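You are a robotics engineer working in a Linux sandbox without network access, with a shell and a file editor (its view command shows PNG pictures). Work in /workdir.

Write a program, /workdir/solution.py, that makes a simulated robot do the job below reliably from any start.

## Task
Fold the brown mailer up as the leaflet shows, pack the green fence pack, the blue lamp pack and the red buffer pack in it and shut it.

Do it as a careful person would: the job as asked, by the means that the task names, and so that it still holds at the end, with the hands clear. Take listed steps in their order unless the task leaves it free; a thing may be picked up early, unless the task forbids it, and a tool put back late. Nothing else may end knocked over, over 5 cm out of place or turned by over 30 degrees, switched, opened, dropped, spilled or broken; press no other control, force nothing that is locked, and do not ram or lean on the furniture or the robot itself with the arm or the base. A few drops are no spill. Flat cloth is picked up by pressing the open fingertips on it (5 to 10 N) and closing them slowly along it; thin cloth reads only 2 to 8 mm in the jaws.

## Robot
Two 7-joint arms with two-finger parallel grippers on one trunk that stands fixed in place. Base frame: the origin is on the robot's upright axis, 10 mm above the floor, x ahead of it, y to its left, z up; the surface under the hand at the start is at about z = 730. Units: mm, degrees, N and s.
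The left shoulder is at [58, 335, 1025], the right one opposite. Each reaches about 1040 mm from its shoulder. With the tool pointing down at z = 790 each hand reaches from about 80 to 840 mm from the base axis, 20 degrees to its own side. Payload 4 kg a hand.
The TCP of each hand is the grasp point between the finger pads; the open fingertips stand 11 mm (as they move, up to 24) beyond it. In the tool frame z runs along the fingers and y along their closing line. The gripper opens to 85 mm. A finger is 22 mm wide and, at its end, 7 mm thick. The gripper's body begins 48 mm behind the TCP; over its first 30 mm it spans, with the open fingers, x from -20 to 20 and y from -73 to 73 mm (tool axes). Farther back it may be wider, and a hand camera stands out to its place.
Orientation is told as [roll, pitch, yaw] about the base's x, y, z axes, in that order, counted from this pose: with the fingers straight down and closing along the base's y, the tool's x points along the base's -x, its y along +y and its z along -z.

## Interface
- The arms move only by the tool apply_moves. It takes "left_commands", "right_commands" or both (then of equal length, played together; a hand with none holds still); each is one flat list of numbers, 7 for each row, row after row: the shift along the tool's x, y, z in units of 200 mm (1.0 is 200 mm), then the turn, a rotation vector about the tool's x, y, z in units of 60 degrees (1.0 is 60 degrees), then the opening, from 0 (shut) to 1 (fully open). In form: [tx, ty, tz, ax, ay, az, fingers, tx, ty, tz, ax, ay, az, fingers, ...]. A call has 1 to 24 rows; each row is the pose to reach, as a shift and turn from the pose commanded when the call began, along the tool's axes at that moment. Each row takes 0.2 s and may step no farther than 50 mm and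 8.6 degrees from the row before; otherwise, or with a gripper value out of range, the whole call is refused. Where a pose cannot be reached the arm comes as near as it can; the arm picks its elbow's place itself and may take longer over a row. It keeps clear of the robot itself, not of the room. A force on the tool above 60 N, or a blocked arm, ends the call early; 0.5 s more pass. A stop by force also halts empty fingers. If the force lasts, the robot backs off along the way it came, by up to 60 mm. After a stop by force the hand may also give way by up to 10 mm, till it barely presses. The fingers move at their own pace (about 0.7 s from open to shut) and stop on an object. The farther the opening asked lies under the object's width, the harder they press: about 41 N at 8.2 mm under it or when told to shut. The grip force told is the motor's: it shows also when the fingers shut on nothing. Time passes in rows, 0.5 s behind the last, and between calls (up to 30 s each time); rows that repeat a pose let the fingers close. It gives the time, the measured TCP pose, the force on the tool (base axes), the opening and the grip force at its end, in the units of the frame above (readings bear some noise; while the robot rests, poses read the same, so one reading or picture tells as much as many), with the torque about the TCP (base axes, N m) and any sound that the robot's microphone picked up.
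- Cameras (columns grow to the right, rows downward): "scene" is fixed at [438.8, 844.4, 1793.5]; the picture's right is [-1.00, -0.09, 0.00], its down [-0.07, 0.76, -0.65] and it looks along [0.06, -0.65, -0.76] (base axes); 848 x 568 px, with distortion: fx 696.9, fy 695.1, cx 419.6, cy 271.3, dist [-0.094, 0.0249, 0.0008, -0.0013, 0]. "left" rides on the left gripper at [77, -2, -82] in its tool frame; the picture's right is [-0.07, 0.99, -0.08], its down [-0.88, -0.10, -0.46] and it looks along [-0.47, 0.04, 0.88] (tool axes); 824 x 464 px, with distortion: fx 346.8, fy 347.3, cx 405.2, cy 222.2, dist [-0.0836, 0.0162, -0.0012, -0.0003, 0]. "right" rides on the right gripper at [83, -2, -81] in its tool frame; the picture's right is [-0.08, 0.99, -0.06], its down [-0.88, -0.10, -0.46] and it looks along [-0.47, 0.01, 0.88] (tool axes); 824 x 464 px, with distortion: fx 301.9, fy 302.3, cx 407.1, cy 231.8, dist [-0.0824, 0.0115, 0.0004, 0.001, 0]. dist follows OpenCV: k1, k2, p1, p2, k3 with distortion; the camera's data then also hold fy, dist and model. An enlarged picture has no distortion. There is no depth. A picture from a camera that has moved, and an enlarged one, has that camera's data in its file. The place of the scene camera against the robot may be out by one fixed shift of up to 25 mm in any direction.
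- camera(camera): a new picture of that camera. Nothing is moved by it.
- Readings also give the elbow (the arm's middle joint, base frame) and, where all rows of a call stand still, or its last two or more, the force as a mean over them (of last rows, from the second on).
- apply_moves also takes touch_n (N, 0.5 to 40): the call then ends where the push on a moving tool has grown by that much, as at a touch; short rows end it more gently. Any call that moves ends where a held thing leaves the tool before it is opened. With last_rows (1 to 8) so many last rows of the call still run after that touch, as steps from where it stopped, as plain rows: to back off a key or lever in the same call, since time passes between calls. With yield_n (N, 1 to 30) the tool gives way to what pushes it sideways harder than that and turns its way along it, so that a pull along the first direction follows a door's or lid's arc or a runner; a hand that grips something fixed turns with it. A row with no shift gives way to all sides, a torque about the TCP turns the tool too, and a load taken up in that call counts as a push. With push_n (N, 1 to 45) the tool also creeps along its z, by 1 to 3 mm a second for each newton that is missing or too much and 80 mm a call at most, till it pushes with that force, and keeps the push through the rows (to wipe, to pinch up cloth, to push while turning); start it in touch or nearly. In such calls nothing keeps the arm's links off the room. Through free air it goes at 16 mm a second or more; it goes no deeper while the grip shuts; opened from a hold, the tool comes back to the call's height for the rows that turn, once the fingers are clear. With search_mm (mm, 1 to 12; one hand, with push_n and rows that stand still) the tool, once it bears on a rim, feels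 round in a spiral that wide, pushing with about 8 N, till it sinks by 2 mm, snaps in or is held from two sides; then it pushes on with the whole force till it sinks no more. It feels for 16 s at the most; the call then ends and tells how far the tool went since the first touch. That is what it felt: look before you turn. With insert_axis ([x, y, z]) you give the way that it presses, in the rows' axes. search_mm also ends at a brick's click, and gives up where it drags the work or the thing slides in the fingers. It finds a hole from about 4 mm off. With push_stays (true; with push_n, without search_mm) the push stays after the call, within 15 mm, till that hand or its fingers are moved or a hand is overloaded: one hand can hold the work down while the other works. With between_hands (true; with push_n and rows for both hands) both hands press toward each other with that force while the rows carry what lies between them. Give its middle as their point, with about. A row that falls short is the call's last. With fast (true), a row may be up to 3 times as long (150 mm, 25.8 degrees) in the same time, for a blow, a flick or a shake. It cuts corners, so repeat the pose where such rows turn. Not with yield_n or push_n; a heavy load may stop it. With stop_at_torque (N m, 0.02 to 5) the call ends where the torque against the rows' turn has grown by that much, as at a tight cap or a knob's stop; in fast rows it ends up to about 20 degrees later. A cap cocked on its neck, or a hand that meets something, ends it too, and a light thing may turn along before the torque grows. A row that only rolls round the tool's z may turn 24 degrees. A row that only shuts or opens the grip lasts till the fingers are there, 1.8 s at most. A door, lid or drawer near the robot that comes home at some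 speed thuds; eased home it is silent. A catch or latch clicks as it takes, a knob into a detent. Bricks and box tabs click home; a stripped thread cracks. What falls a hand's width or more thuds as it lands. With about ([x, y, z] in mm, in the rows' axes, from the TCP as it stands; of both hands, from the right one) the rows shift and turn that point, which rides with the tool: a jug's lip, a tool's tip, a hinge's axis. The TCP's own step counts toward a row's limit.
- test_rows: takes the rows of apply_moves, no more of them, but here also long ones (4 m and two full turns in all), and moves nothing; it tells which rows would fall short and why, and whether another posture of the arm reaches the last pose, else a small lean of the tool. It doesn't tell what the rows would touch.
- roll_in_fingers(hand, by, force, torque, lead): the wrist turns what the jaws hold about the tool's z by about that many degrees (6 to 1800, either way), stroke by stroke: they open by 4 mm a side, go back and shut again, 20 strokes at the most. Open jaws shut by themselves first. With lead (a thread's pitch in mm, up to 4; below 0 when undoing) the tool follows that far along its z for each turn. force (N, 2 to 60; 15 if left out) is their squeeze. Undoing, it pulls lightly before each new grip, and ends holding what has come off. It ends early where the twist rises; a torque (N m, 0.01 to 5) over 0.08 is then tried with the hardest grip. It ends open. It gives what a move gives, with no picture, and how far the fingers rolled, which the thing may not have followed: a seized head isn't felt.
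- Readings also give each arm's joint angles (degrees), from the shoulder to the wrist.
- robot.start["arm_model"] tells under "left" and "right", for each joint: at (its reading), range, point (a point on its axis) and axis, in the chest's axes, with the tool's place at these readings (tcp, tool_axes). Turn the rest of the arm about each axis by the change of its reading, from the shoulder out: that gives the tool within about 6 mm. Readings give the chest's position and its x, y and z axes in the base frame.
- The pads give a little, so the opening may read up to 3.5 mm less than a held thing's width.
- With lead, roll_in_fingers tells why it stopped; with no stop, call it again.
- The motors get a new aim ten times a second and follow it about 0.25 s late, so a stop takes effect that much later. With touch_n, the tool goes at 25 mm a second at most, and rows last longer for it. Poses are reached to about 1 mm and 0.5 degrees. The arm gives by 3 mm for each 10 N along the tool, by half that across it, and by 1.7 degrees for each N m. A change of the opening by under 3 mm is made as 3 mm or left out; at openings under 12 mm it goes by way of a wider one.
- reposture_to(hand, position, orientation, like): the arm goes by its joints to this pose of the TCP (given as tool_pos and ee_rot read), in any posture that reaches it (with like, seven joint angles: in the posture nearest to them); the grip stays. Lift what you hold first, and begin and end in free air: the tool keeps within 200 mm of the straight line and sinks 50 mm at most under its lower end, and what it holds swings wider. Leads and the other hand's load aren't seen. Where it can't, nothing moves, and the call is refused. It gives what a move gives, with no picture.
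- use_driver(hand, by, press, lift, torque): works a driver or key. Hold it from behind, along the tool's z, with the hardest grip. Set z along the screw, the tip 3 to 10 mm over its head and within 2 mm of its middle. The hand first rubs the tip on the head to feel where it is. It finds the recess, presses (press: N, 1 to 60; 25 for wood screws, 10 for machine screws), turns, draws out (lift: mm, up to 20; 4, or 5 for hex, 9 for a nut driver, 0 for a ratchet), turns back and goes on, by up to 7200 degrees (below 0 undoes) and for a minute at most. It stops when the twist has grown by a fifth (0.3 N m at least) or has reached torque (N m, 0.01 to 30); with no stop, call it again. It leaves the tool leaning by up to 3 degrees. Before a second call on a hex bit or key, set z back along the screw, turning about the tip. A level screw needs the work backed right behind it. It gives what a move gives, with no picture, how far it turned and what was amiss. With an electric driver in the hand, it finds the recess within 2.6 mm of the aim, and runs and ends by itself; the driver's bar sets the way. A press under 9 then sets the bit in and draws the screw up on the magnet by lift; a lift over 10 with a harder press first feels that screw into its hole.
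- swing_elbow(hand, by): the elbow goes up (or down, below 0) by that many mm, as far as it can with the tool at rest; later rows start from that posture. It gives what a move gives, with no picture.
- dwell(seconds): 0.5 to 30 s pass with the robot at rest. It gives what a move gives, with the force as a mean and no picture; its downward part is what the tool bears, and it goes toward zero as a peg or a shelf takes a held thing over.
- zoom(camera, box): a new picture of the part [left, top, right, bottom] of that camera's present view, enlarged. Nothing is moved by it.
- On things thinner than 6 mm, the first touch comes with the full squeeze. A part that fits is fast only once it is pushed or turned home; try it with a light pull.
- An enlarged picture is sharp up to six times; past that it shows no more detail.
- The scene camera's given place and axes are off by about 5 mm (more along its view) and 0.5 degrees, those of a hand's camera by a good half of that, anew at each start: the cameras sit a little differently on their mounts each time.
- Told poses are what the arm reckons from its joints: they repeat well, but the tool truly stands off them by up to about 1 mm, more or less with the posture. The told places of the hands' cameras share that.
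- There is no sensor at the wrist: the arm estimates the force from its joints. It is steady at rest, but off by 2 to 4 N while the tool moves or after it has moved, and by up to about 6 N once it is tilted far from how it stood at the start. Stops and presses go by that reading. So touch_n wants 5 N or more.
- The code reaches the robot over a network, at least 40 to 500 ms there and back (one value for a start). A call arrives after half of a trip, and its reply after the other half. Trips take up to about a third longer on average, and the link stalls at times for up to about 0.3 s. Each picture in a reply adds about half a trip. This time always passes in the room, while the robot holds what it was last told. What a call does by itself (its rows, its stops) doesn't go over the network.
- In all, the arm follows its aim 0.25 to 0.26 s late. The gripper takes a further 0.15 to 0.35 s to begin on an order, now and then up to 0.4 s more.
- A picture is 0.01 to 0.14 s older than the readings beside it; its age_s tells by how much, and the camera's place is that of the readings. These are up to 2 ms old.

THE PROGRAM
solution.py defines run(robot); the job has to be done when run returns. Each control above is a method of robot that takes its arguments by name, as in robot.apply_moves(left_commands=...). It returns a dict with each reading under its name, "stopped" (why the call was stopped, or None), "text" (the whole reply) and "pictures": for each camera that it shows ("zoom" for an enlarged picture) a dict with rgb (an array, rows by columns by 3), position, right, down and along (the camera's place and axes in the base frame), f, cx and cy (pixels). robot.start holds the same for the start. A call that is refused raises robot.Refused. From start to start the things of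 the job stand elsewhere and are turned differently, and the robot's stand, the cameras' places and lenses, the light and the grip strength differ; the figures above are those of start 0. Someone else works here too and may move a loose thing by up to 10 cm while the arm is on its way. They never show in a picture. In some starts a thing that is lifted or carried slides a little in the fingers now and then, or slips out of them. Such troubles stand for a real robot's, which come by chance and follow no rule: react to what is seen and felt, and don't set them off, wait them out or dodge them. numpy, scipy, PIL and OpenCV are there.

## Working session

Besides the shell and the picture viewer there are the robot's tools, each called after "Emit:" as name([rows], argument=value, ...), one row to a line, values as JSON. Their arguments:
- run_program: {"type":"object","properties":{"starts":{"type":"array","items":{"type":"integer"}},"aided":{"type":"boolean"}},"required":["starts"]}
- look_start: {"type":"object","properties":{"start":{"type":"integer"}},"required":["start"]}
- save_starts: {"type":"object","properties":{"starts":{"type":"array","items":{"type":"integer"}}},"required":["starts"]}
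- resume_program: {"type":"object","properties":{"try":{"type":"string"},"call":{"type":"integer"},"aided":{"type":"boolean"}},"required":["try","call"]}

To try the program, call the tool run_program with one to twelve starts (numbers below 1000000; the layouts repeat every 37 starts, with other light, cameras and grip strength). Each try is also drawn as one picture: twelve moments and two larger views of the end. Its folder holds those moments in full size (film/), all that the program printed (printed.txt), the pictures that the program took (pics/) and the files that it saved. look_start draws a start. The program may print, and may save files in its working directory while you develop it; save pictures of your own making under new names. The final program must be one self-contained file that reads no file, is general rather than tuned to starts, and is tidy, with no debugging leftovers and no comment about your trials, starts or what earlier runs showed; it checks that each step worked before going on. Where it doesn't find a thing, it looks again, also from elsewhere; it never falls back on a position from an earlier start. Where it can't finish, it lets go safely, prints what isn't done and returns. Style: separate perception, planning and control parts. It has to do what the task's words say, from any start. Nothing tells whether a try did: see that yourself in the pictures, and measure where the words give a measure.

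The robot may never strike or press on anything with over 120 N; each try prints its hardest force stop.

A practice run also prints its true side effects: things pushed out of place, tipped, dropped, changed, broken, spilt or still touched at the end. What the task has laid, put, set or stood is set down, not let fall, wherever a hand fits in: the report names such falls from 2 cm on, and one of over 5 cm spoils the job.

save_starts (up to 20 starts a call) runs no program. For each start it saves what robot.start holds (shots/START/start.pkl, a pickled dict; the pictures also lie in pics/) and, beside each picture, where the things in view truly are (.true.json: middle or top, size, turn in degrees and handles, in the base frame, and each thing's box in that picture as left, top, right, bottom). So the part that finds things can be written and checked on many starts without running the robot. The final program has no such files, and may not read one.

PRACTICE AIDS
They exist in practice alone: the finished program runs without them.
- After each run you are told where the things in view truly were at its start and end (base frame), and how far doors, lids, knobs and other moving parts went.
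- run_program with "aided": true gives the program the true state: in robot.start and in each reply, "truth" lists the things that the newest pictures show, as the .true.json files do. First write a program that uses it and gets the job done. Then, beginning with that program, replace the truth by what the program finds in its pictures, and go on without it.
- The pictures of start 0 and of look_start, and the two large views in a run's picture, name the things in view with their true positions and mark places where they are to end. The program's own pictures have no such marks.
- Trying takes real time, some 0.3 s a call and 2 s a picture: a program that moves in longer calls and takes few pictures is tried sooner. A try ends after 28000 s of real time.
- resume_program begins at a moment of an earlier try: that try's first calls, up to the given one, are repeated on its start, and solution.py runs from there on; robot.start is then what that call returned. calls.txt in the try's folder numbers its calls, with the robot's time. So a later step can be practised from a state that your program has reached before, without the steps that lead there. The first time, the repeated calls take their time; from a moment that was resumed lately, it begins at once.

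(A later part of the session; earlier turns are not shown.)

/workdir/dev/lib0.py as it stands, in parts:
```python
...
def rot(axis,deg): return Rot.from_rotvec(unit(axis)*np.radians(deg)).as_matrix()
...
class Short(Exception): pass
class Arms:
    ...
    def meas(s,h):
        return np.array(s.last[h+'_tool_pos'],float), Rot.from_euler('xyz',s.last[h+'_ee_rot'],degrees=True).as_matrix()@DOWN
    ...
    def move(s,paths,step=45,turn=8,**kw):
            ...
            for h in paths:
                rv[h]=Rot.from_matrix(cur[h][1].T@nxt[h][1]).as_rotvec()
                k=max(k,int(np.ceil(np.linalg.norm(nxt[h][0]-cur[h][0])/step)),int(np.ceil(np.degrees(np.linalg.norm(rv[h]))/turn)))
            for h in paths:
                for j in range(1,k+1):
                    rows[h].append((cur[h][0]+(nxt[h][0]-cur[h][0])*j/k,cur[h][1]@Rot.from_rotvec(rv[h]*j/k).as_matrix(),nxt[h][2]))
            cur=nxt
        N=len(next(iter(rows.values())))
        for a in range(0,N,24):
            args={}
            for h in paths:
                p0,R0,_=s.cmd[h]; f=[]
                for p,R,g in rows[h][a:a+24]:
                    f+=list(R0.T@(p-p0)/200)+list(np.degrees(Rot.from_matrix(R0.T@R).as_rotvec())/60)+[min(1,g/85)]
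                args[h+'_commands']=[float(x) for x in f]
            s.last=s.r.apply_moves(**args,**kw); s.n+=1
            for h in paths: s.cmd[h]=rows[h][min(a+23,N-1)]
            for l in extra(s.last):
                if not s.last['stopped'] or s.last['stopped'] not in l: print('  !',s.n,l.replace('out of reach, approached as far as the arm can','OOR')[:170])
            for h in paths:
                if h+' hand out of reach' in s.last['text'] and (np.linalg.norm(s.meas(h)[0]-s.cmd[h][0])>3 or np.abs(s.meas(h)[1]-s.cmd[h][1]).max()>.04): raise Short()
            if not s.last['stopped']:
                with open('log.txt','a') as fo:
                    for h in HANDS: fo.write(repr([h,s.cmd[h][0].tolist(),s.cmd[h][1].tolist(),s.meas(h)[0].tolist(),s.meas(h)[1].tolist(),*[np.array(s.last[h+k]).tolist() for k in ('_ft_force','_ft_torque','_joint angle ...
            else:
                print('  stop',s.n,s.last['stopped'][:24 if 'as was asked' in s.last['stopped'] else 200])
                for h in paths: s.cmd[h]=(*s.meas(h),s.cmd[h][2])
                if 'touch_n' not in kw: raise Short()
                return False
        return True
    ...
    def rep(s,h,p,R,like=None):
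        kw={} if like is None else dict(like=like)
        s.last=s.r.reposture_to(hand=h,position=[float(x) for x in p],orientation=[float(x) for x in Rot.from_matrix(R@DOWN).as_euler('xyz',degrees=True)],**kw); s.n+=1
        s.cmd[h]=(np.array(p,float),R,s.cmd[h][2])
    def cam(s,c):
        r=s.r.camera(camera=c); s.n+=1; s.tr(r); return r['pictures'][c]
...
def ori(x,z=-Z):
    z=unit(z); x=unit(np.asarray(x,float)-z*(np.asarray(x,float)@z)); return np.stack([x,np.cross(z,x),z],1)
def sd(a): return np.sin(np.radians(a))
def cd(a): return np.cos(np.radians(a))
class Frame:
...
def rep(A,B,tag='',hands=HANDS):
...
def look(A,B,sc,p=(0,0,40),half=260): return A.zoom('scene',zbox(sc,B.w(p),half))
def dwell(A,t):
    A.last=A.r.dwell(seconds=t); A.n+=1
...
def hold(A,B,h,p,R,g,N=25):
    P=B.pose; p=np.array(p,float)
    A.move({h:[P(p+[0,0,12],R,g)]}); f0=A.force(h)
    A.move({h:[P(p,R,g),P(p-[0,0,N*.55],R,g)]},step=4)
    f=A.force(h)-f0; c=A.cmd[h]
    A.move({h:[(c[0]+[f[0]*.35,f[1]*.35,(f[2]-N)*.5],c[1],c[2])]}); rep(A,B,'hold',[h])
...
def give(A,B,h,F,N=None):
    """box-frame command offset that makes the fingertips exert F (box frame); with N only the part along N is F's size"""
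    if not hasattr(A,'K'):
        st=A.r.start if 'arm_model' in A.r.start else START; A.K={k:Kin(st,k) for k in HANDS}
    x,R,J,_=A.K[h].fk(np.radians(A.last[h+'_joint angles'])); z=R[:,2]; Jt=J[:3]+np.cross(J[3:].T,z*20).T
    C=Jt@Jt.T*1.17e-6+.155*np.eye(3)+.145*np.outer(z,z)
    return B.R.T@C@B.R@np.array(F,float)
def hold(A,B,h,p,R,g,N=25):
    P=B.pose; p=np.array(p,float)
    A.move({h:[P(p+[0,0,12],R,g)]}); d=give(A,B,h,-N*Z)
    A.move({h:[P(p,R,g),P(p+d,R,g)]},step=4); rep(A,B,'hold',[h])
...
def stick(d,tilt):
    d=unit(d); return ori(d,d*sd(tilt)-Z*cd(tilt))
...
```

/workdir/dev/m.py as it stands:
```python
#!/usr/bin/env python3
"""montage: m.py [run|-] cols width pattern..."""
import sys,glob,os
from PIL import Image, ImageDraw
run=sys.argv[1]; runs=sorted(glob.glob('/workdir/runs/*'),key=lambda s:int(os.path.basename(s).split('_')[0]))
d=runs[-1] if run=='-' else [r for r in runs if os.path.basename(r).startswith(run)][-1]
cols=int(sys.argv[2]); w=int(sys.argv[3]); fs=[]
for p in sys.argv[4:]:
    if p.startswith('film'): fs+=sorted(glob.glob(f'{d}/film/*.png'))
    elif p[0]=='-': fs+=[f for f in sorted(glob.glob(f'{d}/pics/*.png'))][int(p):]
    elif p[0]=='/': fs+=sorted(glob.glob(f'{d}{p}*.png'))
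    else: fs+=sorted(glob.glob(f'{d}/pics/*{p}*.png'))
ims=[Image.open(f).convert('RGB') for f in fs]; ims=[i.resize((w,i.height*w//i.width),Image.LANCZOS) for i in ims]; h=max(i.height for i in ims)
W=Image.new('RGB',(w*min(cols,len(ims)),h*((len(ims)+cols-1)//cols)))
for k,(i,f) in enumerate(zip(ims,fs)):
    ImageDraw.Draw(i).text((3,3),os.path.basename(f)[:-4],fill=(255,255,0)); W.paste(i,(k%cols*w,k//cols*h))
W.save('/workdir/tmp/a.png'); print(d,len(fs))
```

Emit:
run_program(starts=[8,9,15,12], aided=true)

```text
start 8: the program ran to its end; ended at 35 s after 12 calls; force stops 0; side effects: parcel is still touched; picture: runs/025_start8/film.png
truly, at the start (base frame, mm): brown mailer middle [447.0, 47.0, 735.0], turned -96.0 degrees; green fence pack middle [403.0, 382.0, 742.0], turned -77.0 degrees; brown mailer inside top [451.0, 46.0, 736.0], turned -96.0 degrees; blue lamp pack middle [432.0, -298.0, 742.0], turned -91.0 degrees; red buffer pack middle [292.0, 401.0, 742.0], turned -83.0 degrees; brown mailer right back ear middle [528.0, -94.0, 735.0], turned to 0.0 degrees (shut 90.0, open 0.0); brown mailer right lid wing middle [623.0, -92.0, 735.0], turned to 0.0 degrees (shut 90.0, open 0.0); brown mailer right outer wall middle [434.0, -94.0, 735.0], turned to 0.0 degrees (shut 90.0, open 0.0); brown mailer right wall top middle [430.0, -131.0, 735.0], turned to 0.0 degrees (shut 90.0, open 0.0); brown mailer back wall middle [542.0, 38.0, 735.0], turned to -0.0 degrees (shut 90.0, open 0.0); brown mailer right inner wall middle [427.0, -166.0, 735.0], turned to 0.0 degrees (shut 90.0, open 0.0); brown mailer lid middle [635.0, 29.0, 735.0], turned to -0.0 degrees (shut 90.0, open 0.0); brown mailer left inner wall middle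 [468.0, 260.0, 735.0], turned to 0.0 degrees (shut 90.0, open 0.0); brown mailer left wall top middle [464.0, 224.0, 735.0], turned to 0.0 degrees (shut 90.0, open 0.0); brown mailer right front ear middle [341.0, -76.0, 735.0], turned to -0.0 degrees (shut 90.0, open 0.0); brown mailer left outer wall middle [461.0, 188.0, 735.0], turned to 0.0 degrees (shut 90.0, open 0.0)
truly, at the end (base frame, mm): brown mailer middle [450.0, 46.0, 735.0], turned -95.0 degrees; green fence pack middle [403.0, 382.0, 742.0], turned -77.0 degrees; brown mailer inside top [454.0, 46.0, 736.0], turned -95.0 degrees; blue lamp pack middle [432.0, -298.0, 742.0], turned -91.0 degrees; red buffer pack middle [292.0, 401.0, 742.0], turned -83.0 degrees; brown mailer back wall middle [545.0, 38.0, 735.0], turned to 0.0 degrees (shut 90.0, open 0.0); brown mailer front wall middle [368.0, 53.0, 760.0], turned to 51.2 degrees (shut 90.0, open 0.0); brown mailer right front ear middle [357.0, -79.0, 759.0], turned to -0.0 degrees (shut 90.0, open 0.0); brown mailer left back ear middle [554.0, 170.0, 735.0], turned to 0.0 degrees (shut 90.0, open 0.0); brown mailer right back ear middle [532.0, -94.0, 735.0], turned to 0.0 degrees (shut 90.0, open 0.0); brown mailer left outer wall middle [461.0, 187.0, 735.0], turned to 0.0 degrees (shut 90.0, open 0.0); brown mailer right outer wall middle [438.0, -95.0, 735.0], turned to 0.0 degrees (shut 90.0, open 0.0); brown mailer lid middle [638.0, 31.0, 735.0], turned to -0.0 degrees (shut 90.0, open 0.0); brown mailer left front ear middle [379.0, 185.0, 759.0], turned to 0.0 degrees (shut 90.0, open 0.0); brown mailer left wall top middle [464.0, 224.0, 735.0], turned to 0.0 degrees (shut 90.0, open 0.0); brown mailer right wall top middle [435.0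, -131.0, 735.0], turned to 0.0 degrees (shut 90.0, open 0.0)
truly, parts that move: brown mailer right back ear turns from 90 (shut) to 0 (open) degrees: 0 at the start, 0 to 0 on the way, 0 at the end; brown mailer right lid wing turns from 90 (shut) to 0 (open) degrees: 0 at the start, 0 to 0 on the way, 0 at the end; brown mailer right outer wall turns from 90 (shut) to 0 (open) degrees: 0 at the start, 0 to 0 on the way, 0 at the end; brown mailer right wall top turns from 90 (shut) to 0 (open) degrees: 0 at the start, 0 to 0 on the way, 0 at the end; brown mailer back wall turns from 90 (shut) to 0 (open) degrees: -0 at the start, -0 to -0 on the way, 0 at the end; brown mailer right inner wall turns from 90 (shut) to 0 (open) degrees: 0 at the start, 0 to 0 on the way, 0 at the end; brown mailer lid turns from 90 (shut) to 0 (open) degrees: -0 at the start, -0 to -0 on the way, -0 at the end; brown mailer left inner wall turns from 90 (shut) to 0 (open) degrees: 0 at the start, 0 to 0 on the way, 0 at the end
frame [447.   47.  733.5] -95.5 216.0 124.0 66.7
7 hold: L[ 0.3 39.6 3.7] f[ 1 -3 36] box[0 0 1]-0/0
9 push: L[ 0.4 39.8 3.6] f[ 1 -2 36] R[ 50.9 -132.1 -0.4] f[ 2 -13 1] box[0 0 1]1/0
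11 arc: L[-1.1 41.5 3.4] f[ 0 0 36] R[ 50.9 -63.9 65. ] f[ 2 -3 18] box[1 3 1]1/0 F=89
51.2

start 9: the program ran to its end; ended at 39 s after 12 calls; force stops 0; side effects: parcel is still touched; picture: runs/025_start9/film.png
truly, at the start (base frame, mm): brown mailer middle [433.0, -39.0, 738.0], turned -85.0 degrees; green fence pack middle [469.0, 331.0, 745.0], turned 71.0 degrees; brown mailer inside top [437.0, -38.0, 739.0], turned -85.0 degrees; blue lamp pack middle [371.0, 307.0, 744.0], turned 68.0 degrees; red buffer pack middle [390.0, -352.0, 745.0], turned -97.0 degrees; brown mailer left inner wall middle [412.0, 185.0, 738.0], turned to 0.0 degrees (shut 90.0, open 0.0); brown mailer left wall top middle [416.0, 145.0, 738.0], turned to 0.0 degrees (shut 90.0, open 0.0); brown mailer left back ear middle [523.0, 105.0, 738.0], turned to 0.0 degrees (shut 90.0, open 0.0); brown mailer left outer wall middle [420.0, 105.0, 738.0], turned to 0.0 degrees (shut 90.0, open 0.0); blue plug middle [547.0, 411.0, 743.0], turned 113.0 degrees; red plug middle [591.0, 391.0, 743.0], turned 88.0 degrees; brown mailer right outer wall middle [445.0, -183.0, 738.0], turned to 0.0 degrees (shut 90.0, open 0.0); brown mailer right wall top middle [449.0, -223.0, 738.0], turned to 0.0 degrees (shut 90.0, open 0.0); brown mailer left lid wing middle [628.0, 104.0, 738.0], turned to 0.0 degrees (shut 90.0, open 0.0); brown mailer right back ear middle [547.0, -163.0, 738.0], turned to 0.0 degrees (shut 90.0, open 0.0); yellow plug middle [580.0, 432.0, 743.0], turned -49.0 degrees
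truly, at the end (base frame, mm): brown mailer middle [434.0, -39.0, 738.0], turned -84.0 degrees; green fence pack middle [469.0, 331.0, 745.0], turned 71.0 degrees; brown mailer inside top [438.0, -38.0, 739.0], turned -84.0 degrees; blue lamp pack middle [371.0, 307.0, 744.0], turned 68.0 degrees; red buffer pack middle [390.0, -352.0, 745.0], turned -97.0 degrees; brown mailer back wall middle [538.0, -29.0, 738.0], turned to 0.0 degrees (shut 90.0, open 0.0); brown mailer front wall middle [344.0, -47.0, 767.0], turned to 52.7 degrees (shut 90.0, open 0.0); brown mailer right front ear middle [358.0, -181.0, 766.0], turned to -0.0 degrees (shut 90.0, open 0.0); brown mailer left back ear middle [523.0, 105.0, 738.0], turned to 0.0 degrees (shut 90.0, open 0.0); brown mailer right back ear middle [549.0, -163.0, 738.0], turned to 0.0 degrees (shut 90.0, open 0.0); brown mailer left outer wall middle [420.0, 105.0, 738.0], turned to 0.0 degrees (shut 90.0, open 0.0); brown mailer right outer wall middle [447.0, -183.0, 738.0], turned to 0.0 degrees (shut 90.0, open 0.0); brown mailer lid middle [640.0, -19.0, 738.0], turned to -0.0 degrees (shut 90.0, open 0.0); brown mailer left front ear middle [332.0, 87.0, 766.0], turned to 0.0 degrees (shut 90.0, open 0.0); brown mailer left wall top middle [416.0, 145.0, 738.0], turned to -0.0 degrees (shut 90.0, open 0.0); brown mailer right wall top middle [451.0, -223.0, 738.0], turned to -0.0 degrees (shut 90.0, open 0.0)
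truly, parts that move: brown mailer left inner wall turns from 90 (shut) to 0 (open) degrees: 0 at the start, 0 to 0 on the way, 0 at the end; brown mailer left wall top turns from 90 (shut) to 0 (open) degrees: 0 at the start, 0 to 0 on the way, -0 at the end; brown mailer left back ear turns from 90 (shut) to 0 (open) degrees: 0 at the start, 0 to 0 on the way, 0 at the end; brown mailer left outer wall turns from 90 (shut) to 0 (open) degrees: 0 at the start, 0 to 0 on the way, 0 at the end; brown mailer right outer wall turns from 90 (shut) to 0 (open) degrees: 0 at the start, 0 to 0 on the way, 0 at the end; brown mailer right wall top turns from 90 (shut) to 0 (open) degrees: 0 at the start, 0 to 0 on the way, -0 at the end; brown mailer left lid wing turns from 90 (shut) to 0 (open) degrees: 0 at the start, 0 to 0 on the way, 0 at the end; brown mailer right back ear turns from 90 (shut) to 0 (open) degrees: 0 at the start, 0 to 0 on the way, 0 at the end
frame [433.  -39.  736.5] -84.8 215.0 135.0 73.6
7 hold: L[-1.1 40.5 3.6] f[-1 0 36] box[0 0 2]-0/0
9 push: L[-1.3 40.5 3.5] f[-2 1 36] R[ 49.8 -145.7 -0.3] f[ 1 -12 0] box[0 0 2]-0/0
11 arc: L[-1.9 41.1 3.5] f[-2 1 36] R[ 50.3 -71.7 68.8] f[ 2 -2 8] box[0 1 2]1/0 F=92
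52.7

start 15: the program ran to its end; ended at 41 s after 13 calls; force stops 0; side effects: parcel is still touched; picture: runs/025_start15/film.png
truly, at the start (base frame, mm): brown mailer middle [508.0, -9.0, 744.0], turned -111.0 degrees; green fence pack middle [467.0, -374.0, 751.0], turned 99.0 degrees; brown mailer inside top [512.0, -10.0, 746.0], turned -111.0 degrees; blue lamp pack middle [510.0, 301.0, 750.0], turned -112.0 degrees; red buffer pack middle [408.0, 262.0, 751.0], turned 72.0 degrees; brown mailer left front ear middle [465.0, 155.0, 744.0], turned to -0.0 degrees (shut 90.0, open 0.0); brown mailer left wall top middle [578.0, 172.0, 744.0], turned to 0.0 degrees (shut 90.0, open 0.0); brown mailer left outer wall middle [563.0, 133.0, 744.0], turned to 0.0 degrees (shut 90.0, open 0.0); brown mailer left inner wall middle [592.0, 211.0, 744.0], turned to 0.0 degrees (shut 90.0, open 0.0); brown mailer right outer wall middle [454.0, -151.0, 744.0], turned to -0.0 degrees (shut 90.0, open 0.0); brown mailer right wall top middle [439.0, -190.0, 744.0], turned to 0.0 degrees (shut 90.0, open 0.0); brown mailer right front ear middle [366.0, -102.0, 744.0], turned to -0.0 degrees (shut 90.0, open 0.0); brown mailer right inner wall middle [424.0, -229.0, 744.0], turned to 0.0 degrees (shut 90.0, open 0.0); brown mailer left back ear middle [650.0, 84.0, 744.0], turned to 0.0 degrees (shut 90.0, open 0.0); brown mailer right back ear middle [552.0, -173.0, 744.0], turned to 0.0 degrees (shut 90.0, open 0.0); brown mailer front wall middle [414.0, 27.0, 744.0], turned to 0.0 degrees (shut 90.0, open 0.0)
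truly, at the end (base frame, mm): brown mailer middle [510.0, -10.0, 744.0], turned -110.0 degrees; green fence pack middle [467.0, -374.0, 751.0], turned 99.0 degrees; brown mailer inside top [514.0, -11.0, 746.0], turned -110.0 degrees; blue lamp pack middle [510.0, 301.0, 750.0], turned -112.0 degrees; red buffer pack middle [408.0, 262.0, 751.0], turned 72.0 degrees; brown mailer back wall middle [605.0, -45.0, 744.0], turned to 0.0 degrees (shut 90.0, open 0.0); brown mailer front wall middle [430.0, 20.0, 775.0], turned to 52.6 degrees (shut 90.0, open 0.0); brown mailer right front ear middle [383.0, -109.0, 774.0], turned to 0.0 degrees (shut 90.0, open 0.0); brown mailer left back ear middle [651.0, 84.0, 744.0], turned to 0.0 degrees (shut 90.0, open 0.0); brown mailer right back ear middle [555.0, -173.0, 744.0], turned to 0.0 degrees (shut 90.0, open 0.0); brown mailer left outer wall middle [563.0, 132.0, 744.0], turned to 0.0 degrees (shut 90.0, open 0.0); brown mailer right outer wall middle [457.0, -152.0, 744.0], turned to 0.0 degrees (shut 90.0, open 0.0); brown mailer lid middle [697.0, -80.0, 744.0], turned to -0.0 degrees (shut 90.0, open 0.0); brown mailer left front ear middle [478.0, 149.0, 774.0], turned to 0.0 degrees (shut 90.0, open 0.0); brown mailer left wall top middle [577.0, 172.0, 744.0], turned to 0.0 degrees (shut 90.0, open 0.0); brown mailer right wall top middle [442.0, -192.0, 744.0], turned to 0.0 degrees (shut 90.0, open 0.0)
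truly, parts that move: brown mailer left front ear turns from 90 (shut) to 0 (open) degrees: -0 at the start, -0 to -0 on the way, 0 at the end; brown mailer left wall top turns from 90 (shut) to 0 (open) degrees: 0 at the start, 0 to 0 on the way, 0 at the end; brown mailer left outer wall turns from 90 (shut) to 0 (open) degrees: 0 at the start, 0 to 0 on the way, 0 at the end; brown mailer left inner wall turns from 90 (shut) to 0 (open) degrees: 0 at the start, 0 to 0 on the way, 0 at the end; brown mailer right outer wall turns from 90 (shut) to 0 (open) degrees: -0 at the start, -0 to -0 on the way, 0 at the end; brown mailer right wall top turns from 90 (shut) to 0 (open) degrees: 0 at the start, 0 to 0 on the way, 0 at the end; brown mailer right front ear turns from 90 (shut) to 0 (open) degrees: -0 at the start, -0 to -0 on the way, 0 at the end; brown mailer right inner wall turns from 90 (shut) to 0 (open) degrees: 0 at the start, 0 to 0 on the way, 0 at the end
frame [508.   -9.  742.5] -111.0 225.0 124.0 77.6
8 hold: L[ 0.3 40. 4.3] f[ 2 0 37] box[0 0 1]0/0
10 push: L[ 0.2 40.1 4.3] f[ 2 0 37] R[ 51. -143.8 0.2] f[ 1 -13 4] box[0 0 1]0/0
12 arc: L[-1. 41.5 4.2] f[ 2 3 36] R[ 52.6 -64.7 73.1] f[ 0 -2 11] box[0 2 1]1/0 F=92
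52.6

start 12: the program ran to its end; ended at 37 s after 13 calls; force stops 0; side effects: parcel is still touched; picture: runs/025_start12/film.png
truly, at the start (base frame, mm): brown mailer middle [528.0, -101.0, 742.0], turned -81.0 degrees; green fence pack middle [407.0, -437.0, 750.0], turned 92.0 degrees; brown mailer inside top [532.0, -100.0, 744.0], turned -81.0 degrees; blue lamp pack middle [450.0, 268.0, 748.0], turned 82.0 degrees; red buffer pack middle [560.0, 218.0, 749.0], turned -90.0 degrees; brown mailer right outer wall middle [550.0, -248.0, 742.0], turned to 0.0 degrees (shut 90.0, open 0.0); brown mailer right front ear middle [449.0, -253.0, 742.0], turned to -0.0 degrees (shut 90.0, open 0.0); brown mailer right wall top middle [556.0, -287.0, 742.0], turned to 0.0 degrees (shut 90.0, open 0.0); brown mailer front wall middle [428.0, -116.0, 742.0], turned to 0.0 degrees (shut 90.0, open 0.0); brown mailer right inner wall middle [562.0, -325.0, 742.0], turned to 0.0 degrees (shut 90.0, open 0.0); brown mailer left inner wall middle [494.0, 123.0, 742.0], turned to 0.0 degrees (shut 90.0, open 0.0); brown mailer right back ear middle [648.0, -223.0, 742.0], turned to 0.0 degrees (shut 90.0, open 0.0); brown mailer left wall top middle [500.0, 85.0, 742.0], turned to 0.0 degrees (shut 90.0, open 0.0); brown mailer left outer wall middle [506.0, 46.0, 742.0], turned to 0.0 degrees (shut 90.0, open 0.0); brown mailer back wall middle [629.0, -86.0, 742.0], turned to -0.0 degrees (shut 90.0, open 0.0); blue plug middle [594.0, 331.0, 747.0], turned 37.0 degrees
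truly, at the end (base frame, mm): brown mailer middle [530.0, -101.0, 742.0], turned -81.0 degrees; green fence pack middle [407.0, -437.0, 750.0], turned 92.0 degrees; brown mailer inside top [535.0, -100.0, 744.0], turned -81.0 degrees; blue lamp pack middle [450.0, 268.0, 748.0], turned 82.0 degrees; red buffer pack middle [560.0, 218.0, 749.0], turned -90.0 degrees; brown mailer back wall middle [631.0, -85.0, 743.0], turned to 0.0 degrees (shut 90.0, open 0.0); brown mailer front wall middle [444.0, -115.0, 770.0], turned to 51.8 degrees (shut 90.0, open 0.0); brown mailer right front ear middle [466.0, -252.0, 770.0], turned to 0.0 degrees (shut 90.0, open 0.0); brown mailer left back ear middle [608.0, 52.0, 743.0], turned to 0.0 degrees (shut 90.0, open 0.0); brown mailer left outer wall middle [507.0, 45.0, 743.0], turned to 0.0 degrees (shut 90.0, open 0.0); brown mailer right back ear middle [652.0, -222.0, 743.0], turned to 0.1 degrees (shut 90.0, open 0.0); brown mailer right outer wall middle [554.0, -248.0, 743.0], turned to 0.1 degrees (shut 90.0, open 0.0); brown mailer lid middle [730.0, -69.0, 743.0], turned to -0.0 degrees (shut 90.0, open 0.0); brown mailer left front ear middle [422.0, 22.0, 770.0], turned to 0.0 degrees (shut 90.0, open 0.0); brown mailer left wall top middle [501.0, 84.0, 743.0], turned to -0.0 degrees (shut 90.0, open 0.0); brown mailer right wall top middle [560.0, -287.0, 743.0], turned to 0.0 degrees (shut 90.0, open 0.0)
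truly, parts that move: brown mailer right outer wall turns from 90 (shut) to 0 (open) degrees: 0 at the start, 0 to 0.1 on the way, 0.1 at the end; brown mailer right front ear turns from 90 (shut) to 0 (open) degrees: -0 at the start, -0 to -0 on the way, 0 at the end; brown mailer right wall top turns from 90 (shut) to 0 (open) degrees: 0 at the start, 0 to 0 on the way, 0 at the end; brown mailer front wall turns from 90 (shut) to 0 (open) degrees: 0 at the start, 0 to 90.9 on the way, 51.8 at the end; brown mailer right inner wall turns from 90 (shut) to 0 (open) degrees: 0 at the start, 0 to 0 on the way, 0 at the end; brown mailer left inner wall turns from 90 (shut) to 0 (open) degrees: 0 at the start, 0 to 0 on the way, 0 at the end; brown mailer right back ear turns from 90 (shut) to 0 (open) degrees: 0 at the start, 0 to 0.1 on the way, 0.1 at the end; brown mailer left wall top turns from 90 (shut) to 0 (open) degrees: 0 at the start, 0 to 0 on the way, -0 at the end
frame [ 528.  -101.   740.5] -81.0 225.0 132.0 72.0
8 hold: L[-2.1 39.6 4.6] f[-2 -1 41] box[0 0 2]0/0
10 push: L[-2.2 39.8 4.5] f[-2 -1 41] R[ 50.3 -142.5 0.5] f[ 2 -15 4] box[0 0 2]0/0
12 arc: L[-2.8 41.4 4.3] f[-2 1 40] R[ 50.7 -70.3 67.5] f[ 1 -3 8] box[0 2 2]0/0 F=91
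51.8
```

```bash
cd /workdir
tail -3 runs/023_start19/calls.txt
cat > dev/e.py <<'X'
def run(robot):
    A=Arms(robot); B=Frame([513,-12,741.5],-102.5); L,W,H=211,134,67
    sc=A.cam('scene')
    P=B.pose; R=ori(-U); RL=rot(U,-15)@ori(V); h='right'; RP=ori(-U)
    A.move({'left':[P([-10,50,30],RL,85),P([-30,40,120],RL,85)],h:[P([50,-100,100],R,0),P([200,-100,130],R,0)]}); rep(A,B)
    a=83
    pw=lambda a,r,g,u=0,z=0: P([u,1.5-W/2-r*cd(a),z+1.5+r*sd(a)],rot(U,90-a)@RP,g)
    A.move({'left':[pw(a,H+30,40),pw(a,H-38,40),pw(a,H-38,0)]}); A.cam('scene');dwell(A,.5); rep(A,B,'pinch')
    for k in (70,55,40): 
        A.move({'left':[pw(k,H-38,0,z=3)]}); rep(A,B,'tilt')
    look(A,B,sc,[0,100,30],330)
    B=Frame([470,-10,741.5],-95); P=B.pose
    A.move({'left':[pw(40,H-38,0,z=3)]},step=15,turn=3); rep(A,B,'moved')
    RS=stick(-U,50); r=H+W+11; ut=L/2-13.5-22
    A.move({h:[P([ut+100,W/2+r,120],RS,0),P([ut+70,W/2+r,11],RS,0),P([ut,W/2+r,11],RS,0)]}); rep(A,B,'stick'); look(A,B,sc,[80,W/2+r,30],130); A.cam('scene')
    A.move({'left':[pw(83,H-38,0)]},turn=5); rep(A,B,'down')
    A.move({'left':[pw(83,H-38,40),pw(83,H+20,40),P([0,-10,H+20],RP,0)]}); rep(A,B,'free'); look(A,B,sc,[80,W/2+r,30],130); A.cam('scene')
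    RH=rot(U,15)@ori(V); A.move({'left':[P([0,-30,H+10],RH,85)]})
    hold(A,B,'left',[0,-20,6],RH,85,30)
    arc=lambda a: P([ut,W/2+r*cd(a)+10*sd(a),max(11,r*sd(a)-25*cd(a))],RS,0)
    for a0,a1 in ((10,30),(30,55),(55,80)):
        A.move({h:[arc(a) for a in range(a0,a1+1,5)]}); look(A,B,sc,[0,60,100],330); dwell(A,.5); rep(A,B,a1)
X
dev/mk
```

```text
67 524.0 s apply_moves
68 527.6 s dwell
69 558.3 s dwell
```

Emit:
resume_program(try="023_start19", call=69, aided=true)

```text
start 19: the program ran to its end; ended at 560 s after 2 calls; force stops 0; side effects: none; picture: runs/026_start19/film.png
truly, at the start (base frame, mm): brown mailer middle [515.0, -13.0, 743.0], turned -103.0 degrees; green fence pack middle [534.0, -325.0, 749.0], turned 155.0 degrees; brown mailer inside top [519.0, -14.0, 744.0], turned -103.0 degrees; blue lamp pack middle [382.0, 306.0, 750.0], turned 89.0 degrees; red buffer pack middle [464.0, 337.0, 749.0], turned -88.0 degrees; brown mailer left inner wall middle [563.0, 195.0, 743.0], turned to 0.0 degrees (shut 90.0, open 0.0); brown mailer left front ear middle [448.0, 139.0, 743.0], turned to -0.0 degrees (shut 90.0, open 0.0); brown mailer left wall top middle [555.0, 160.0, 743.0], turned to 0.0 degrees (shut 90.0, open 0.0); brown mailer left outer wall middle [546.0, 123.0, 743.0], turned to 0.0 degrees (shut 90.0, open 0.0); blue plug middle [546.0, 464.0, 748.0], turned 102.0 degrees; brown mailer right outer wall middle [484.0, -149.0, 743.0], turned to 0.0 degrees (shut 90.0, open 0.0); brown mailer right wall top middle [475.0, -185.0, 743.0], turned to 0.0 degrees (shut 90.0, open 0.0); brown mailer right front ear middle [388.0, -119.0, 743.0], turned to -0.0 degrees (shut 90.0, open 0.0); brown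 mailer right inner wall middle [467.0, -220.0, 743.0], turned to 0.0 degrees (shut 90.0, open 0.0); brown mailer left back ear middle [641.0, 94.0, 743.0], turned to 0.0 degrees (shut 90.0, open 0.0); yellow plug middle [578.0, 486.0, 748.0], turned 103.0 degrees
truly, at the end (base frame, mm): brown mailer middle [509.0, -10.0, 743.0], turned -103.0 degrees; green fence pack middle [534.0, -325.0, 749.0], turned 155.0 degrees; brown mailer inside top [513.0, -11.0, 744.0], turned -103.0 degrees; blue lamp pack middle [382.0, 306.0, 750.0], turned 89.0 degrees; red buffer pack middle [464.0, 337.0, 749.0], turned -88.0 degrees; brown mailer back wall middle [608.0, -32.0, 743.0], turned to -0.0 degrees (shut 90.0, open 0.0); brown mailer right front ear middle [410.0, -123.0, 775.0], turned to -0.8 degrees (shut 90.0, open 0.0); brown mailer front wall middle [440.0, 6.0, 776.0], turned to 83.0 degrees (shut 90.0, open 0.0); brown mailer left back ear middle [635.0, 97.0, 743.0], turned to 0.0 degrees (shut 90.0, open 0.0); brown mailer left outer wall middle [539.0, 126.0, 743.0], turned to 0.0 degrees (shut 90.0, open 0.0); brown mailer lid middle [704.0, -54.0, 743.0], turned to 0.0 degrees (shut 90.0, open 0.0); brown mailer right back ear middle [577.0, -161.0, 743.0], turned to 0.0 degrees (shut 90.0, open 0.0); brown mailer left front ear middle [468.0, 135.0, 775.0], turned to -0.8 degrees (shut 90.0, open 0.0); brown mailer right outer wall middle [479.0, -146.0, 743.0], turned to 0.0 degrees (shut 90.0, open 0.0); brown mailer left wall top middle [548.0, 162.0, 743.0], turned to -0.0 degrees (shut 90.0, open 0.0); brown mailer right wall top middle [470.0, -182.0, 743.0], turned to -0.0 degrees (shut 90.0, open 0.0)
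truly, parts that move: brown mailer left inner wall turns from 90 (shut) to 0 (open) degrees: 0 at the start, 0 to 0 on the way, 0 at the end; brown mailer left front ear turns from 90 (shut) to 0 (open) degrees: -0 at the start, -9.4 to -0 on the way, -0.8 at the end; brown mailer left wall top turns from 90 (shut) to 0 (open) degrees: 0 at the start, 0 to 0 on the way, -0 at the end; brown mailer left outer wall turns from 90 (shut) to 0 (open) degrees: 0 at the start, 0 to 0.2 on the way, 0 at the end; brown mailer right outer wall turns from 90 (shut) to 0 (open) degrees: 0 at the start, 0 to 0.2 on the way, 0 at the end; brown mailer right wall top turns from 90 (shut) to 0 (open) degrees: 0 at the start, 0 to 0 on the way, -0 at the end; brown mailer right front ear turns from 90 (shut) to 0 (open) degrees: -0 at the start, -9.4 to -0 on the way, -0.8 at the end; brown mailer right inner wall turns from 90 (shut) to 0 (open) degrees: 0 at the start, 0 to 0 on the way, -0 at the end
  stop 2 stopped in row 5 (left hand): the held thing left the tool; the commanded pose is now the measured one
SHORT
```

```bash
cd /workdir
python3 - <<'X'
s=open('dev/lib0.py').read()
s=s.replace("""        for a in range(0,N,24):
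            args={}
            for h in paths:
                p0,R0,_=s.cmd[h]; f=[]
                for p,R,g in rows""","""        a=-24
        while a+24<N:
            args={}; a+=24
            for h in paths:
                p0,R0,_=s.cmd[h]; f=[]
                for p,R,g in rows""")
s=s.replace("""                if 'touch_n' not in kw: raise Short()
""","""                if 'held thing left' in s.last['stopped']: a+=int(s.last['stopped'].split()[3])-1-24; continue
                if 'touch_n' not in kw: raise Short()
""")
s=s.replace("print('  stop',s.n,s.last['stopped'][:24 if 'as was asked' in s.last['stopped'] else 200])","print('  stop',s.n,s.last['stopped'][:24 if 'as was asked' in s.last['stopped'] else 200].split(';')[0])")
s+='''
def unhold(A,B,h,up=25):
    p,R=A.meas(h); g=A.cmd[h][2]; A.move({h:[(p,R,g),(p+Z*3,R,g),(p+Z*up,R,g)]})
'''
open('dev/lib0.py','w').write(s)
s=open('dev/e.py').read()
s=s.replace("    A.move({'left':[P([-10,50,30],RL,85),","    c=A.cmd['left']; A.cmd['left']=(c[0]+B.R@give(A,B,'left',-30*Z),c[1],c[2]); unhold(A,B,'left')\n    A.move({'left':[P([-10,50,30],RL,85),")
open('dev/e.py','w').write(s)
X
dev/mk
```

```text
(no output)
```

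Emit:
resume_program(try="023_start19", call=69, aided=true)

```text
start 19: the program ran to its end; ended at 600 s after 31 calls; force stops 0; side effects: parcel is still touched; picture: runs/027_start19/film.png
truly, at the start (base frame, mm): brown mailer middle [515.0, -13.0, 743.0], turned -103.0 degrees; green fence pack middle [534.0, -325.0, 749.0], turned 155.0 degrees; brown mailer inside top [519.0, -14.0, 744.0], turned -103.0 degrees; blue lamp pack middle [382.0, 306.0, 750.0], turned 89.0 degrees; red buffer pack middle [464.0, 337.0, 749.0], turned -88.0 degrees; brown mailer left inner wall middle [563.0, 195.0, 743.0], turned to 0.0 degrees (shut 90.0, open 0.0); brown mailer left front ear middle [448.0, 139.0, 743.0], turned to -0.0 degrees (shut 90.0, open 0.0); brown mailer left wall top middle [555.0, 160.0, 743.0], turned to 0.0 degrees (shut 90.0, open 0.0); brown mailer left outer wall middle [546.0, 123.0, 743.0], turned to 0.0 degrees (shut 90.0, open 0.0); blue plug middle [546.0, 464.0, 748.0], turned 102.0 degrees; brown mailer right outer wall middle [484.0, -149.0, 743.0], turned to 0.0 degrees (shut 90.0, open 0.0); brown mailer right wall top middle [475.0, -185.0, 743.0], turned to 0.0 degrees (shut 90.0, open 0.0); brown mailer right front ear middle [388.0, -119.0, 743.0], turned to -0.0 degrees (shut 90.0, open 0.0); brown mailer right inner wall middle [467.0, -220.0, 743.0], turned to 0.0 degrees (shut 90.0, open 0.0); brown mailer left back ear middle [641.0, 94.0, 743.0], turned to 0.0 degrees (shut 90.0, open 0.0); yellow plug middle [578.0, 486.0, 748.0], turned 103.0 degrees
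truly, at the end (base frame, mm): brown mailer middle [472.0, -10.0, 743.0], turned -95.0 degrees; brown mailer inside top [477.0, -10.0, 744.0], turned -95.0 degrees; blue lamp pack middle [382.0, 306.0, 750.0], turned 89.0 degrees; red buffer pack middle [464.0, 337.0, 749.0], turned -88.0 degrees; brown mailer front wall middle [398.0, -4.0, 775.0], turned to 77.1 degrees (shut 90.0, open 0.0); brown mailer back wall middle [573.0, -18.0, 743.0], turned to -0.0 degrees (shut 90.0, open 0.0); brown mailer left front ear middle [408.0, 128.0, 774.0], turned to -0.8 degrees (shut 90.0, open 0.0); brown mailer left outer wall middle [483.0, 129.0, 743.0], turned to 0.0 degrees (shut 90.0, open 0.0); brown mailer right front ear middle [387.0, -135.0, 774.0], turned to -0.8 degrees (shut 90.0, open 0.0); brown mailer right outer wall middle [461.0, -149.0, 743.0], turned to 0.1 degrees (shut 90.0, open 0.0); brown mailer left wall top middle [486.0, 166.0, 743.0], turned to -0.0 degrees (shut 90.0, open 0.0); brown mailer right wall top middle [458.0, -186.0, 743.0], turned to -0.0 degrees (shut 90.0, open 0.0); brown mailer left back ear middle [582.0, 114.0, 743.0], turned to 0.0 degrees (shut 90.0, open 0.0); brown mailer right back ear middle [560.0, -150.0, 743.0], turned to 0.1 degrees (shut 90.0, open 0.0); brown mailer left inner wall middle [489.0, 203.0, 743.0], turned to -0.0 degrees (shut 90.0, open 0.0); brown mailer right inner wall middle [455.0, -222.0, 743.0], turned to -0.0 degrees (shut 90.0, open 0.0)
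truly, parts that move: brown mailer left inner wall turns from 90 (shut) to 0 (open) degrees: 0 at the start, 0 to 0 on the way, -0 at the end; brown mailer left front ear turns from 90 (shut) to 0 (open) degrees: -0 at the start, -0.8 to -0 on the way, -0.8 at the end; brown mailer left wall top turns from 90 (shut) to 0 (open) degrees: 0 at the start, 0 to 0 on the way, -0 at the end; brown mailer left outer wall turns from 90 (shut) to 0 (open) degrees: 0 at the start, 0 to 0 on the way, 0 at the end; brown mailer right outer wall turns from 90 (shut) to 0 (open) degrees: 0 at the start, 0 to 0.1 on the way, 0.1 at the end; brown mailer right wall top turns from 90 (shut) to 0 (open) degrees: 0 at the start, 0 to 0 on the way, -0 at the end; brown mailer right front ear turns from 90 (shut) to 0 (open) degrees: -0 at the start, -0.8 to -0 on the way, -0.8 at the end; brown mailer right inner wall turns from 90 (shut) to 0 (open) degrees: 0 at the start, 0 to 0 on the way, -0 at the end
  stop 2 stopped in row 3 (left hand): the held thing left the tool
4 : L[-30.5 40. 120.5] f[-2 1 0] R[199.9 -99.5 130.1] f[ 0 3 -1] box[0 0 1]0/0 rfe=-1 F=83 lfe=-1
7 pinch: L[ 0. -69.1 29.7] f[0 0 0] R[200. -99.6 129.6] f[ 0 3 -1] box[0 1 1]0/0 F=83 rfe=-1 lfe=-1
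8 tilt: L[ 0.2 -74.9 31.6] f[0 2 0] R[ 199.8 -100. 129.4] f[ 0 3 -1] box[0 2 4]0/1 F=69 rfe=-1 lfe=-1
9 tilt: L[ 0. -82.3 28. ] f[-1 1 0] R[199.7 -99.9 129.4] f[-1 3 -1] box[0 1 3]0/1 F=54 lfe=-1 rfe=-1
10 tilt: L[ -0.2 -87.6 22.6] f[0 0 0] R[ 199.8 -100. 129.4] f[-1 3 -1] box[0 1 3]0/0 F=40 lfe=-1 rfe=-1
12 moved: L[ 0.1 -87.9 23. ] f[1 1 0] R[183.4 -82.2 129.4] f[ 0 2 -1] box[0 1 4]0/0 F=40 lfe=-1 rfe=-1
13 stick: L[ -0.2 -87.5 22.9] f[ 2 -1 1] R[ 69.1 279.3 11.2] f[0 2 4] box[-1 1 4]0/0 F=40 lfe=-1 rfe=-1
16 down: L[ -0. -68.1 30.4] f[-1 1 -1] R[ 69.8 279.1 11.1] f[2 3 4] box[-1 2 2]0/0 F=83 rfe=-1 lfe=-1
17 free: L[ -0.3 -10.2 87.1] f[-1 -1 0] R[ 69.7 279. 11.1] f[1 1 3] box[0 2 2]0/0 F=77 rfe=-1 lfe=-1
22 hold: L[ -0.7 -20.4 4.7] f[ 4 5 30] box[0 2 2]0/0 F=77 lfe=-1 rfe=-1
25 30: L[ -0.8 -20.4 4.6] f[ 3 5 30] R[ 70.1 255.4 83.8] f[-1 2 2] box[0 2 2]0/0 F=77 lfe=-1 rfe=-1
28 55: L[ -0.9 -20.4 4.6] f[ 3 5 30] R[ 70.3 196.8 158.9] f[0 3 1] box[0 2 2]0/0 F=77 lfe=-1 rfe=-1
31 80: L[ -1. -20.4 4.5] f[ 3 5 30] R[ 70. 113.3 204.4] f[0 3 1] box[0 2 2]0/0 F=77 lfe=-1 rfe=-1
```

```bash
cd /workdir
cat > dev/e.py <<'X'
def run(robot):
    A=Arms(robot); B=Frame([513,-12,741.5],-102.5); L,W,H=211,134,67
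    sc=A.cam('scene')
    P=B.pose; R=ori(-U); RL=rot(U,-15)@ori(V); h='right'; RP=ori(-U)
    a=83
    pw=lambda a,r,g,u=0,z=0,ro=0: P(rot(V,-ro)@[u,1.5-W/2-r*cd(a),1.5+r*sd(a)]+Z*z,rot(V,-ro)@rot(U,90-a)@RP,g)
    A.move({'left':[pw(a,H-38,0,z=30)]})
    B=Frame([470,-10,741.5],-95); P=B.pose
    A.move({'left':[pw(a,H-38,0,z=30),pw(a,H-38,0,z=50,ro=12)]},step=15,turn=3); rep(A,B,'moved')
    RS=stick(-U,50); r=H+W+11; ut=L/2-13.5-22
    A.move({h:[P([ut+100,W/2+r,120],RS,0),P([ut+70,W/2+r,11],RS,0),P([ut,W/2+r,11],RS,0)]}); rep(A,B,'stick'); look(A,B,sc,[0,100,30],330); A.cam('scene')
    A.move({'left':[pw(83,H-38,0)]},turn=3,step=12); rep(A,B,'down')
    A.move({'left':[pw(83,H-38,40),pw(83,H+20,40),P([0,-10,H+20],RP,0)]}); rep(A,B,'free'); look(A,B,sc,[80,W/2+r,30],130); A.cam('scene')
    RH=rot(U,15)@ori(V); A.move({'left':[P([0,-30,H+10],RH,85)]})
    hold(A,B,'left',[0,-20,6],RH,85,30)
    arc=lambda a: P([ut,W/2+r*cd(a)+10*sd(a),max(11,r*sd(a)-25*cd(a))],RS,0)
    for a0,a1 in ((10,30),(30,55),(55,80)):
        A.move({h:[arc(a) for a in range(a0,a1+1,5)]}); look(A,B,sc,[0,60,100],330); dwell(A,.5); rep(A,B,a1)
X
dev/mk
```

```text
(no output)
```

Emit:
resume_program(try="027_start19", call=76, aided=true)

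```text
start 19: the program ran to its end; ended at 598 s after 22 calls; force stops 0; side effects: parcel is still touched; parcel flap is still touched; picture: runs/028_start19/film.png
truly, at the start (base frame, mm): brown mailer middle [515.0, -13.0, 743.0], turned -103.0 degrees; green fence pack middle [534.0, -325.0, 749.0], turned 155.0 degrees; brown mailer inside top [519.0, -14.0, 744.0], turned -103.0 degrees; blue lamp pack middle [382.0, 306.0, 750.0], turned 89.0 degrees; red buffer pack middle [464.0, 337.0, 749.0], turned -88.0 degrees; brown mailer left inner wall middle [563.0, 195.0, 743.0], turned to 0.0 degrees (shut 90.0, open 0.0); brown mailer left front ear middle [448.0, 139.0, 743.0], turned to -0.0 degrees (shut 90.0, open 0.0); brown mailer left wall top middle [555.0, 160.0, 743.0], turned to 0.0 degrees (shut 90.0, open 0.0); brown mailer left outer wall middle [546.0, 123.0, 743.0], turned to 0.0 degrees (shut 90.0, open 0.0); blue plug middle [546.0, 464.0, 748.0], turned 102.0 degrees; brown mailer right outer wall middle [484.0, -149.0, 743.0], turned to 0.0 degrees (shut 90.0, open 0.0); brown mailer right wall top middle [475.0, -185.0, 743.0], turned to 0.0 degrees (shut 90.0, open 0.0); brown mailer right front ear middle [388.0, -119.0, 743.0], turned to -0.0 degrees (shut 90.0, open 0.0); brown mailer right inner wall middle [467.0, -220.0, 743.0], turned to 0.0 degrees (shut 90.0, open 0.0); brown mailer left back ear middle [641.0, 94.0, 743.0], turned to 0.0 degrees (shut 90.0, open 0.0); yellow plug middle [578.0, 486.0, 748.0], turned 103.0 degrees
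truly, at the end (base frame, mm): brown mailer middle [470.0, -5.0, 743.0], turned -92.0 degrees; brown mailer inside top [475.0, -5.0, 744.0], turned -92.0 degrees; blue lamp pack middle [382.0, 306.0, 750.0], turned 89.0 degrees; red buffer pack middle [464.0, 337.0, 749.0], turned -88.0 degrees; brown mailer front wall middle [399.0, -3.0, 776.0], turned to 82.9 degrees (shut 90.0, open 0.0); brown mailer right lid wing middle [552.0, -128.0, 874.0], turned to 5.9 degrees (shut 90.0, open 0.0); brown mailer back wall middle [546.0, -8.0, 776.0], turned to 75.5 degrees (shut 90.0, open 0.0); brown mailer tuck flap middle [567.0, -9.0, 969.0], turned to 0.2 degrees (shut 90.0, open 0.0); brown mailer lid middle [559.0, -8.0, 873.0], turned to 10.1 degrees (shut 90.0, open 0.0); brown mailer right front ear middle [394.0, -135.0, 775.0], turned to -0.8 degrees (shut 90.0, open 0.0); brown mailer right outer wall middle [465.0, -145.0, 743.0], turned to 0.5 degrees (shut 90.0, open 0.0); brown mailer left front ear middle [404.0, 130.0, 775.0], turned to -0.9 degrees (shut 90.0, open 0.0); brown mailer left outer wall middle [475.0, 134.0, 743.0], turned to 0.4 degrees (shut 90.0, open 0.0); brown mailer right back ear middle [541.0, -140.0, 774.0], turned to 0.0 degrees (shut 90.0, open 0.0); brown mailer left back ear middle [550.0, 124.0, 774.0], turned to 0.8 degrees (shut 90.0, open 0.0); brown mailer right wall top middle [464.0, -182.0, 743.0], turned to -0.0 degrees (shut 90.0, open 0.0)
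truly, parts that move: brown mailer left inner wall turns from 90 (shut) to 0 (open) degrees: 0 at the start, 0 to 0 on the way, 0 at the end; brown mailer left front ear turns from 90 (shut) to 0 (open) degrees: -0 at the start, -0.9 to -0 on the way, -0.9 at the end; brown mailer left wall top turns from 90 (shut) to 0 (open) degrees: 0 at the start, 0 to 2.6 on the way, 1.2 at the end; brown mailer left outer wall turns from 90 (shut) to 0 (open) degrees: 0 at the start, 0 to 2 on the way, 0.4 at the end; brown mailer right outer wall turns from 90 (shut) to 0 (open) degrees: 0 at the start, 0 to 0.6 on the way, 0.5 at the end; brown mailer right wall top turns from 90 (shut) to 0 (open) degrees: 0 at the start, 0 to 0 on the way, -0 at the end; brown mailer right front ear turns from 90 (shut) to 0 (open) degrees: -0 at the start, -0.8 to -0 on the way, -0.8 at the end; brown mailer right inner wall turns from 90 (shut) to 0 (open) degrees: 0 at the start, 0 to 0 on the way, -0 at the end
3 moved: L[ -5.6 -68.9 79.1] f[ 2 -2 -1] R[183.4 -81.8 129.6] f[0 2 0] box[ 1 1 46]0/13 F=78 rfe=-1 lfe=-1 lo=2 B=1 lt=3
4 stick: L[-10.9 -75.2 75.7] f[-7 -7 0] R[ 77.4 285. 13.2] f[ 7 10 2] box[-11 -6 42]5/12 F=81 rw=3 rfe=-1 lfe=-1 lid=2 lo=2 B=1 lt=3
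7 down: L[ -1. -68.8 30. ] f[-2 0 -2] R[ 71.4 279.3 11.3] f[1 3 1] box[-3 2 4]2/2 F=85 rw=6 lid=3 rfe=-1 lfe=-1 B=4 lt=1
8 free: L[ 0.6 -9.7 86.7] f[-1 0 -2] R[ 71.9 279.4 11.2] f[-1 1 2] box[-4 1 4]2/2 rw=6 F=83 lid=2 B=3 rfe=-1 lfe=-1 lbe=1
13 hold: L[ -1. -20.3 4.8] f[ 0 3 27] box[-5 0 2]3/0 F=83 rw=6 B=5 lid=3 rfe=-1 lfe=-1
16 30: L[ -1.3 -20.4 4.7] f[ 0 1 27] R[ 73.2 256.2 85. ] f[ 3 2 -1] box[-5 0 2]3/0 F=83 rw=6 B=22 lid=11 rfe=-1 lfe=-1
19 55: L[ -1.4 -20.3 4.7] f[-1 1 27] R[ 72.9 197.3 159.5] f[3 3 0] box[-5 0 2]3/0 F=83 rw=6 B=49 lid=11 rfe=-1 lfe=-1 lbe=1
22 80: L[ -1.5 -20.3 4.7] f[-1 1 27] R[ 71.1 114.2 204.6] f[1 3 2] box[-5 0 2]3/0 F=83 rw=6 B=76 lid=10 rfe=-1 lfe=-1 lbe=1
```

```bash
cd /workdir; dev/m.py - 3 560 zoom
```

```text
/workdir/runs/028_start19 5
```

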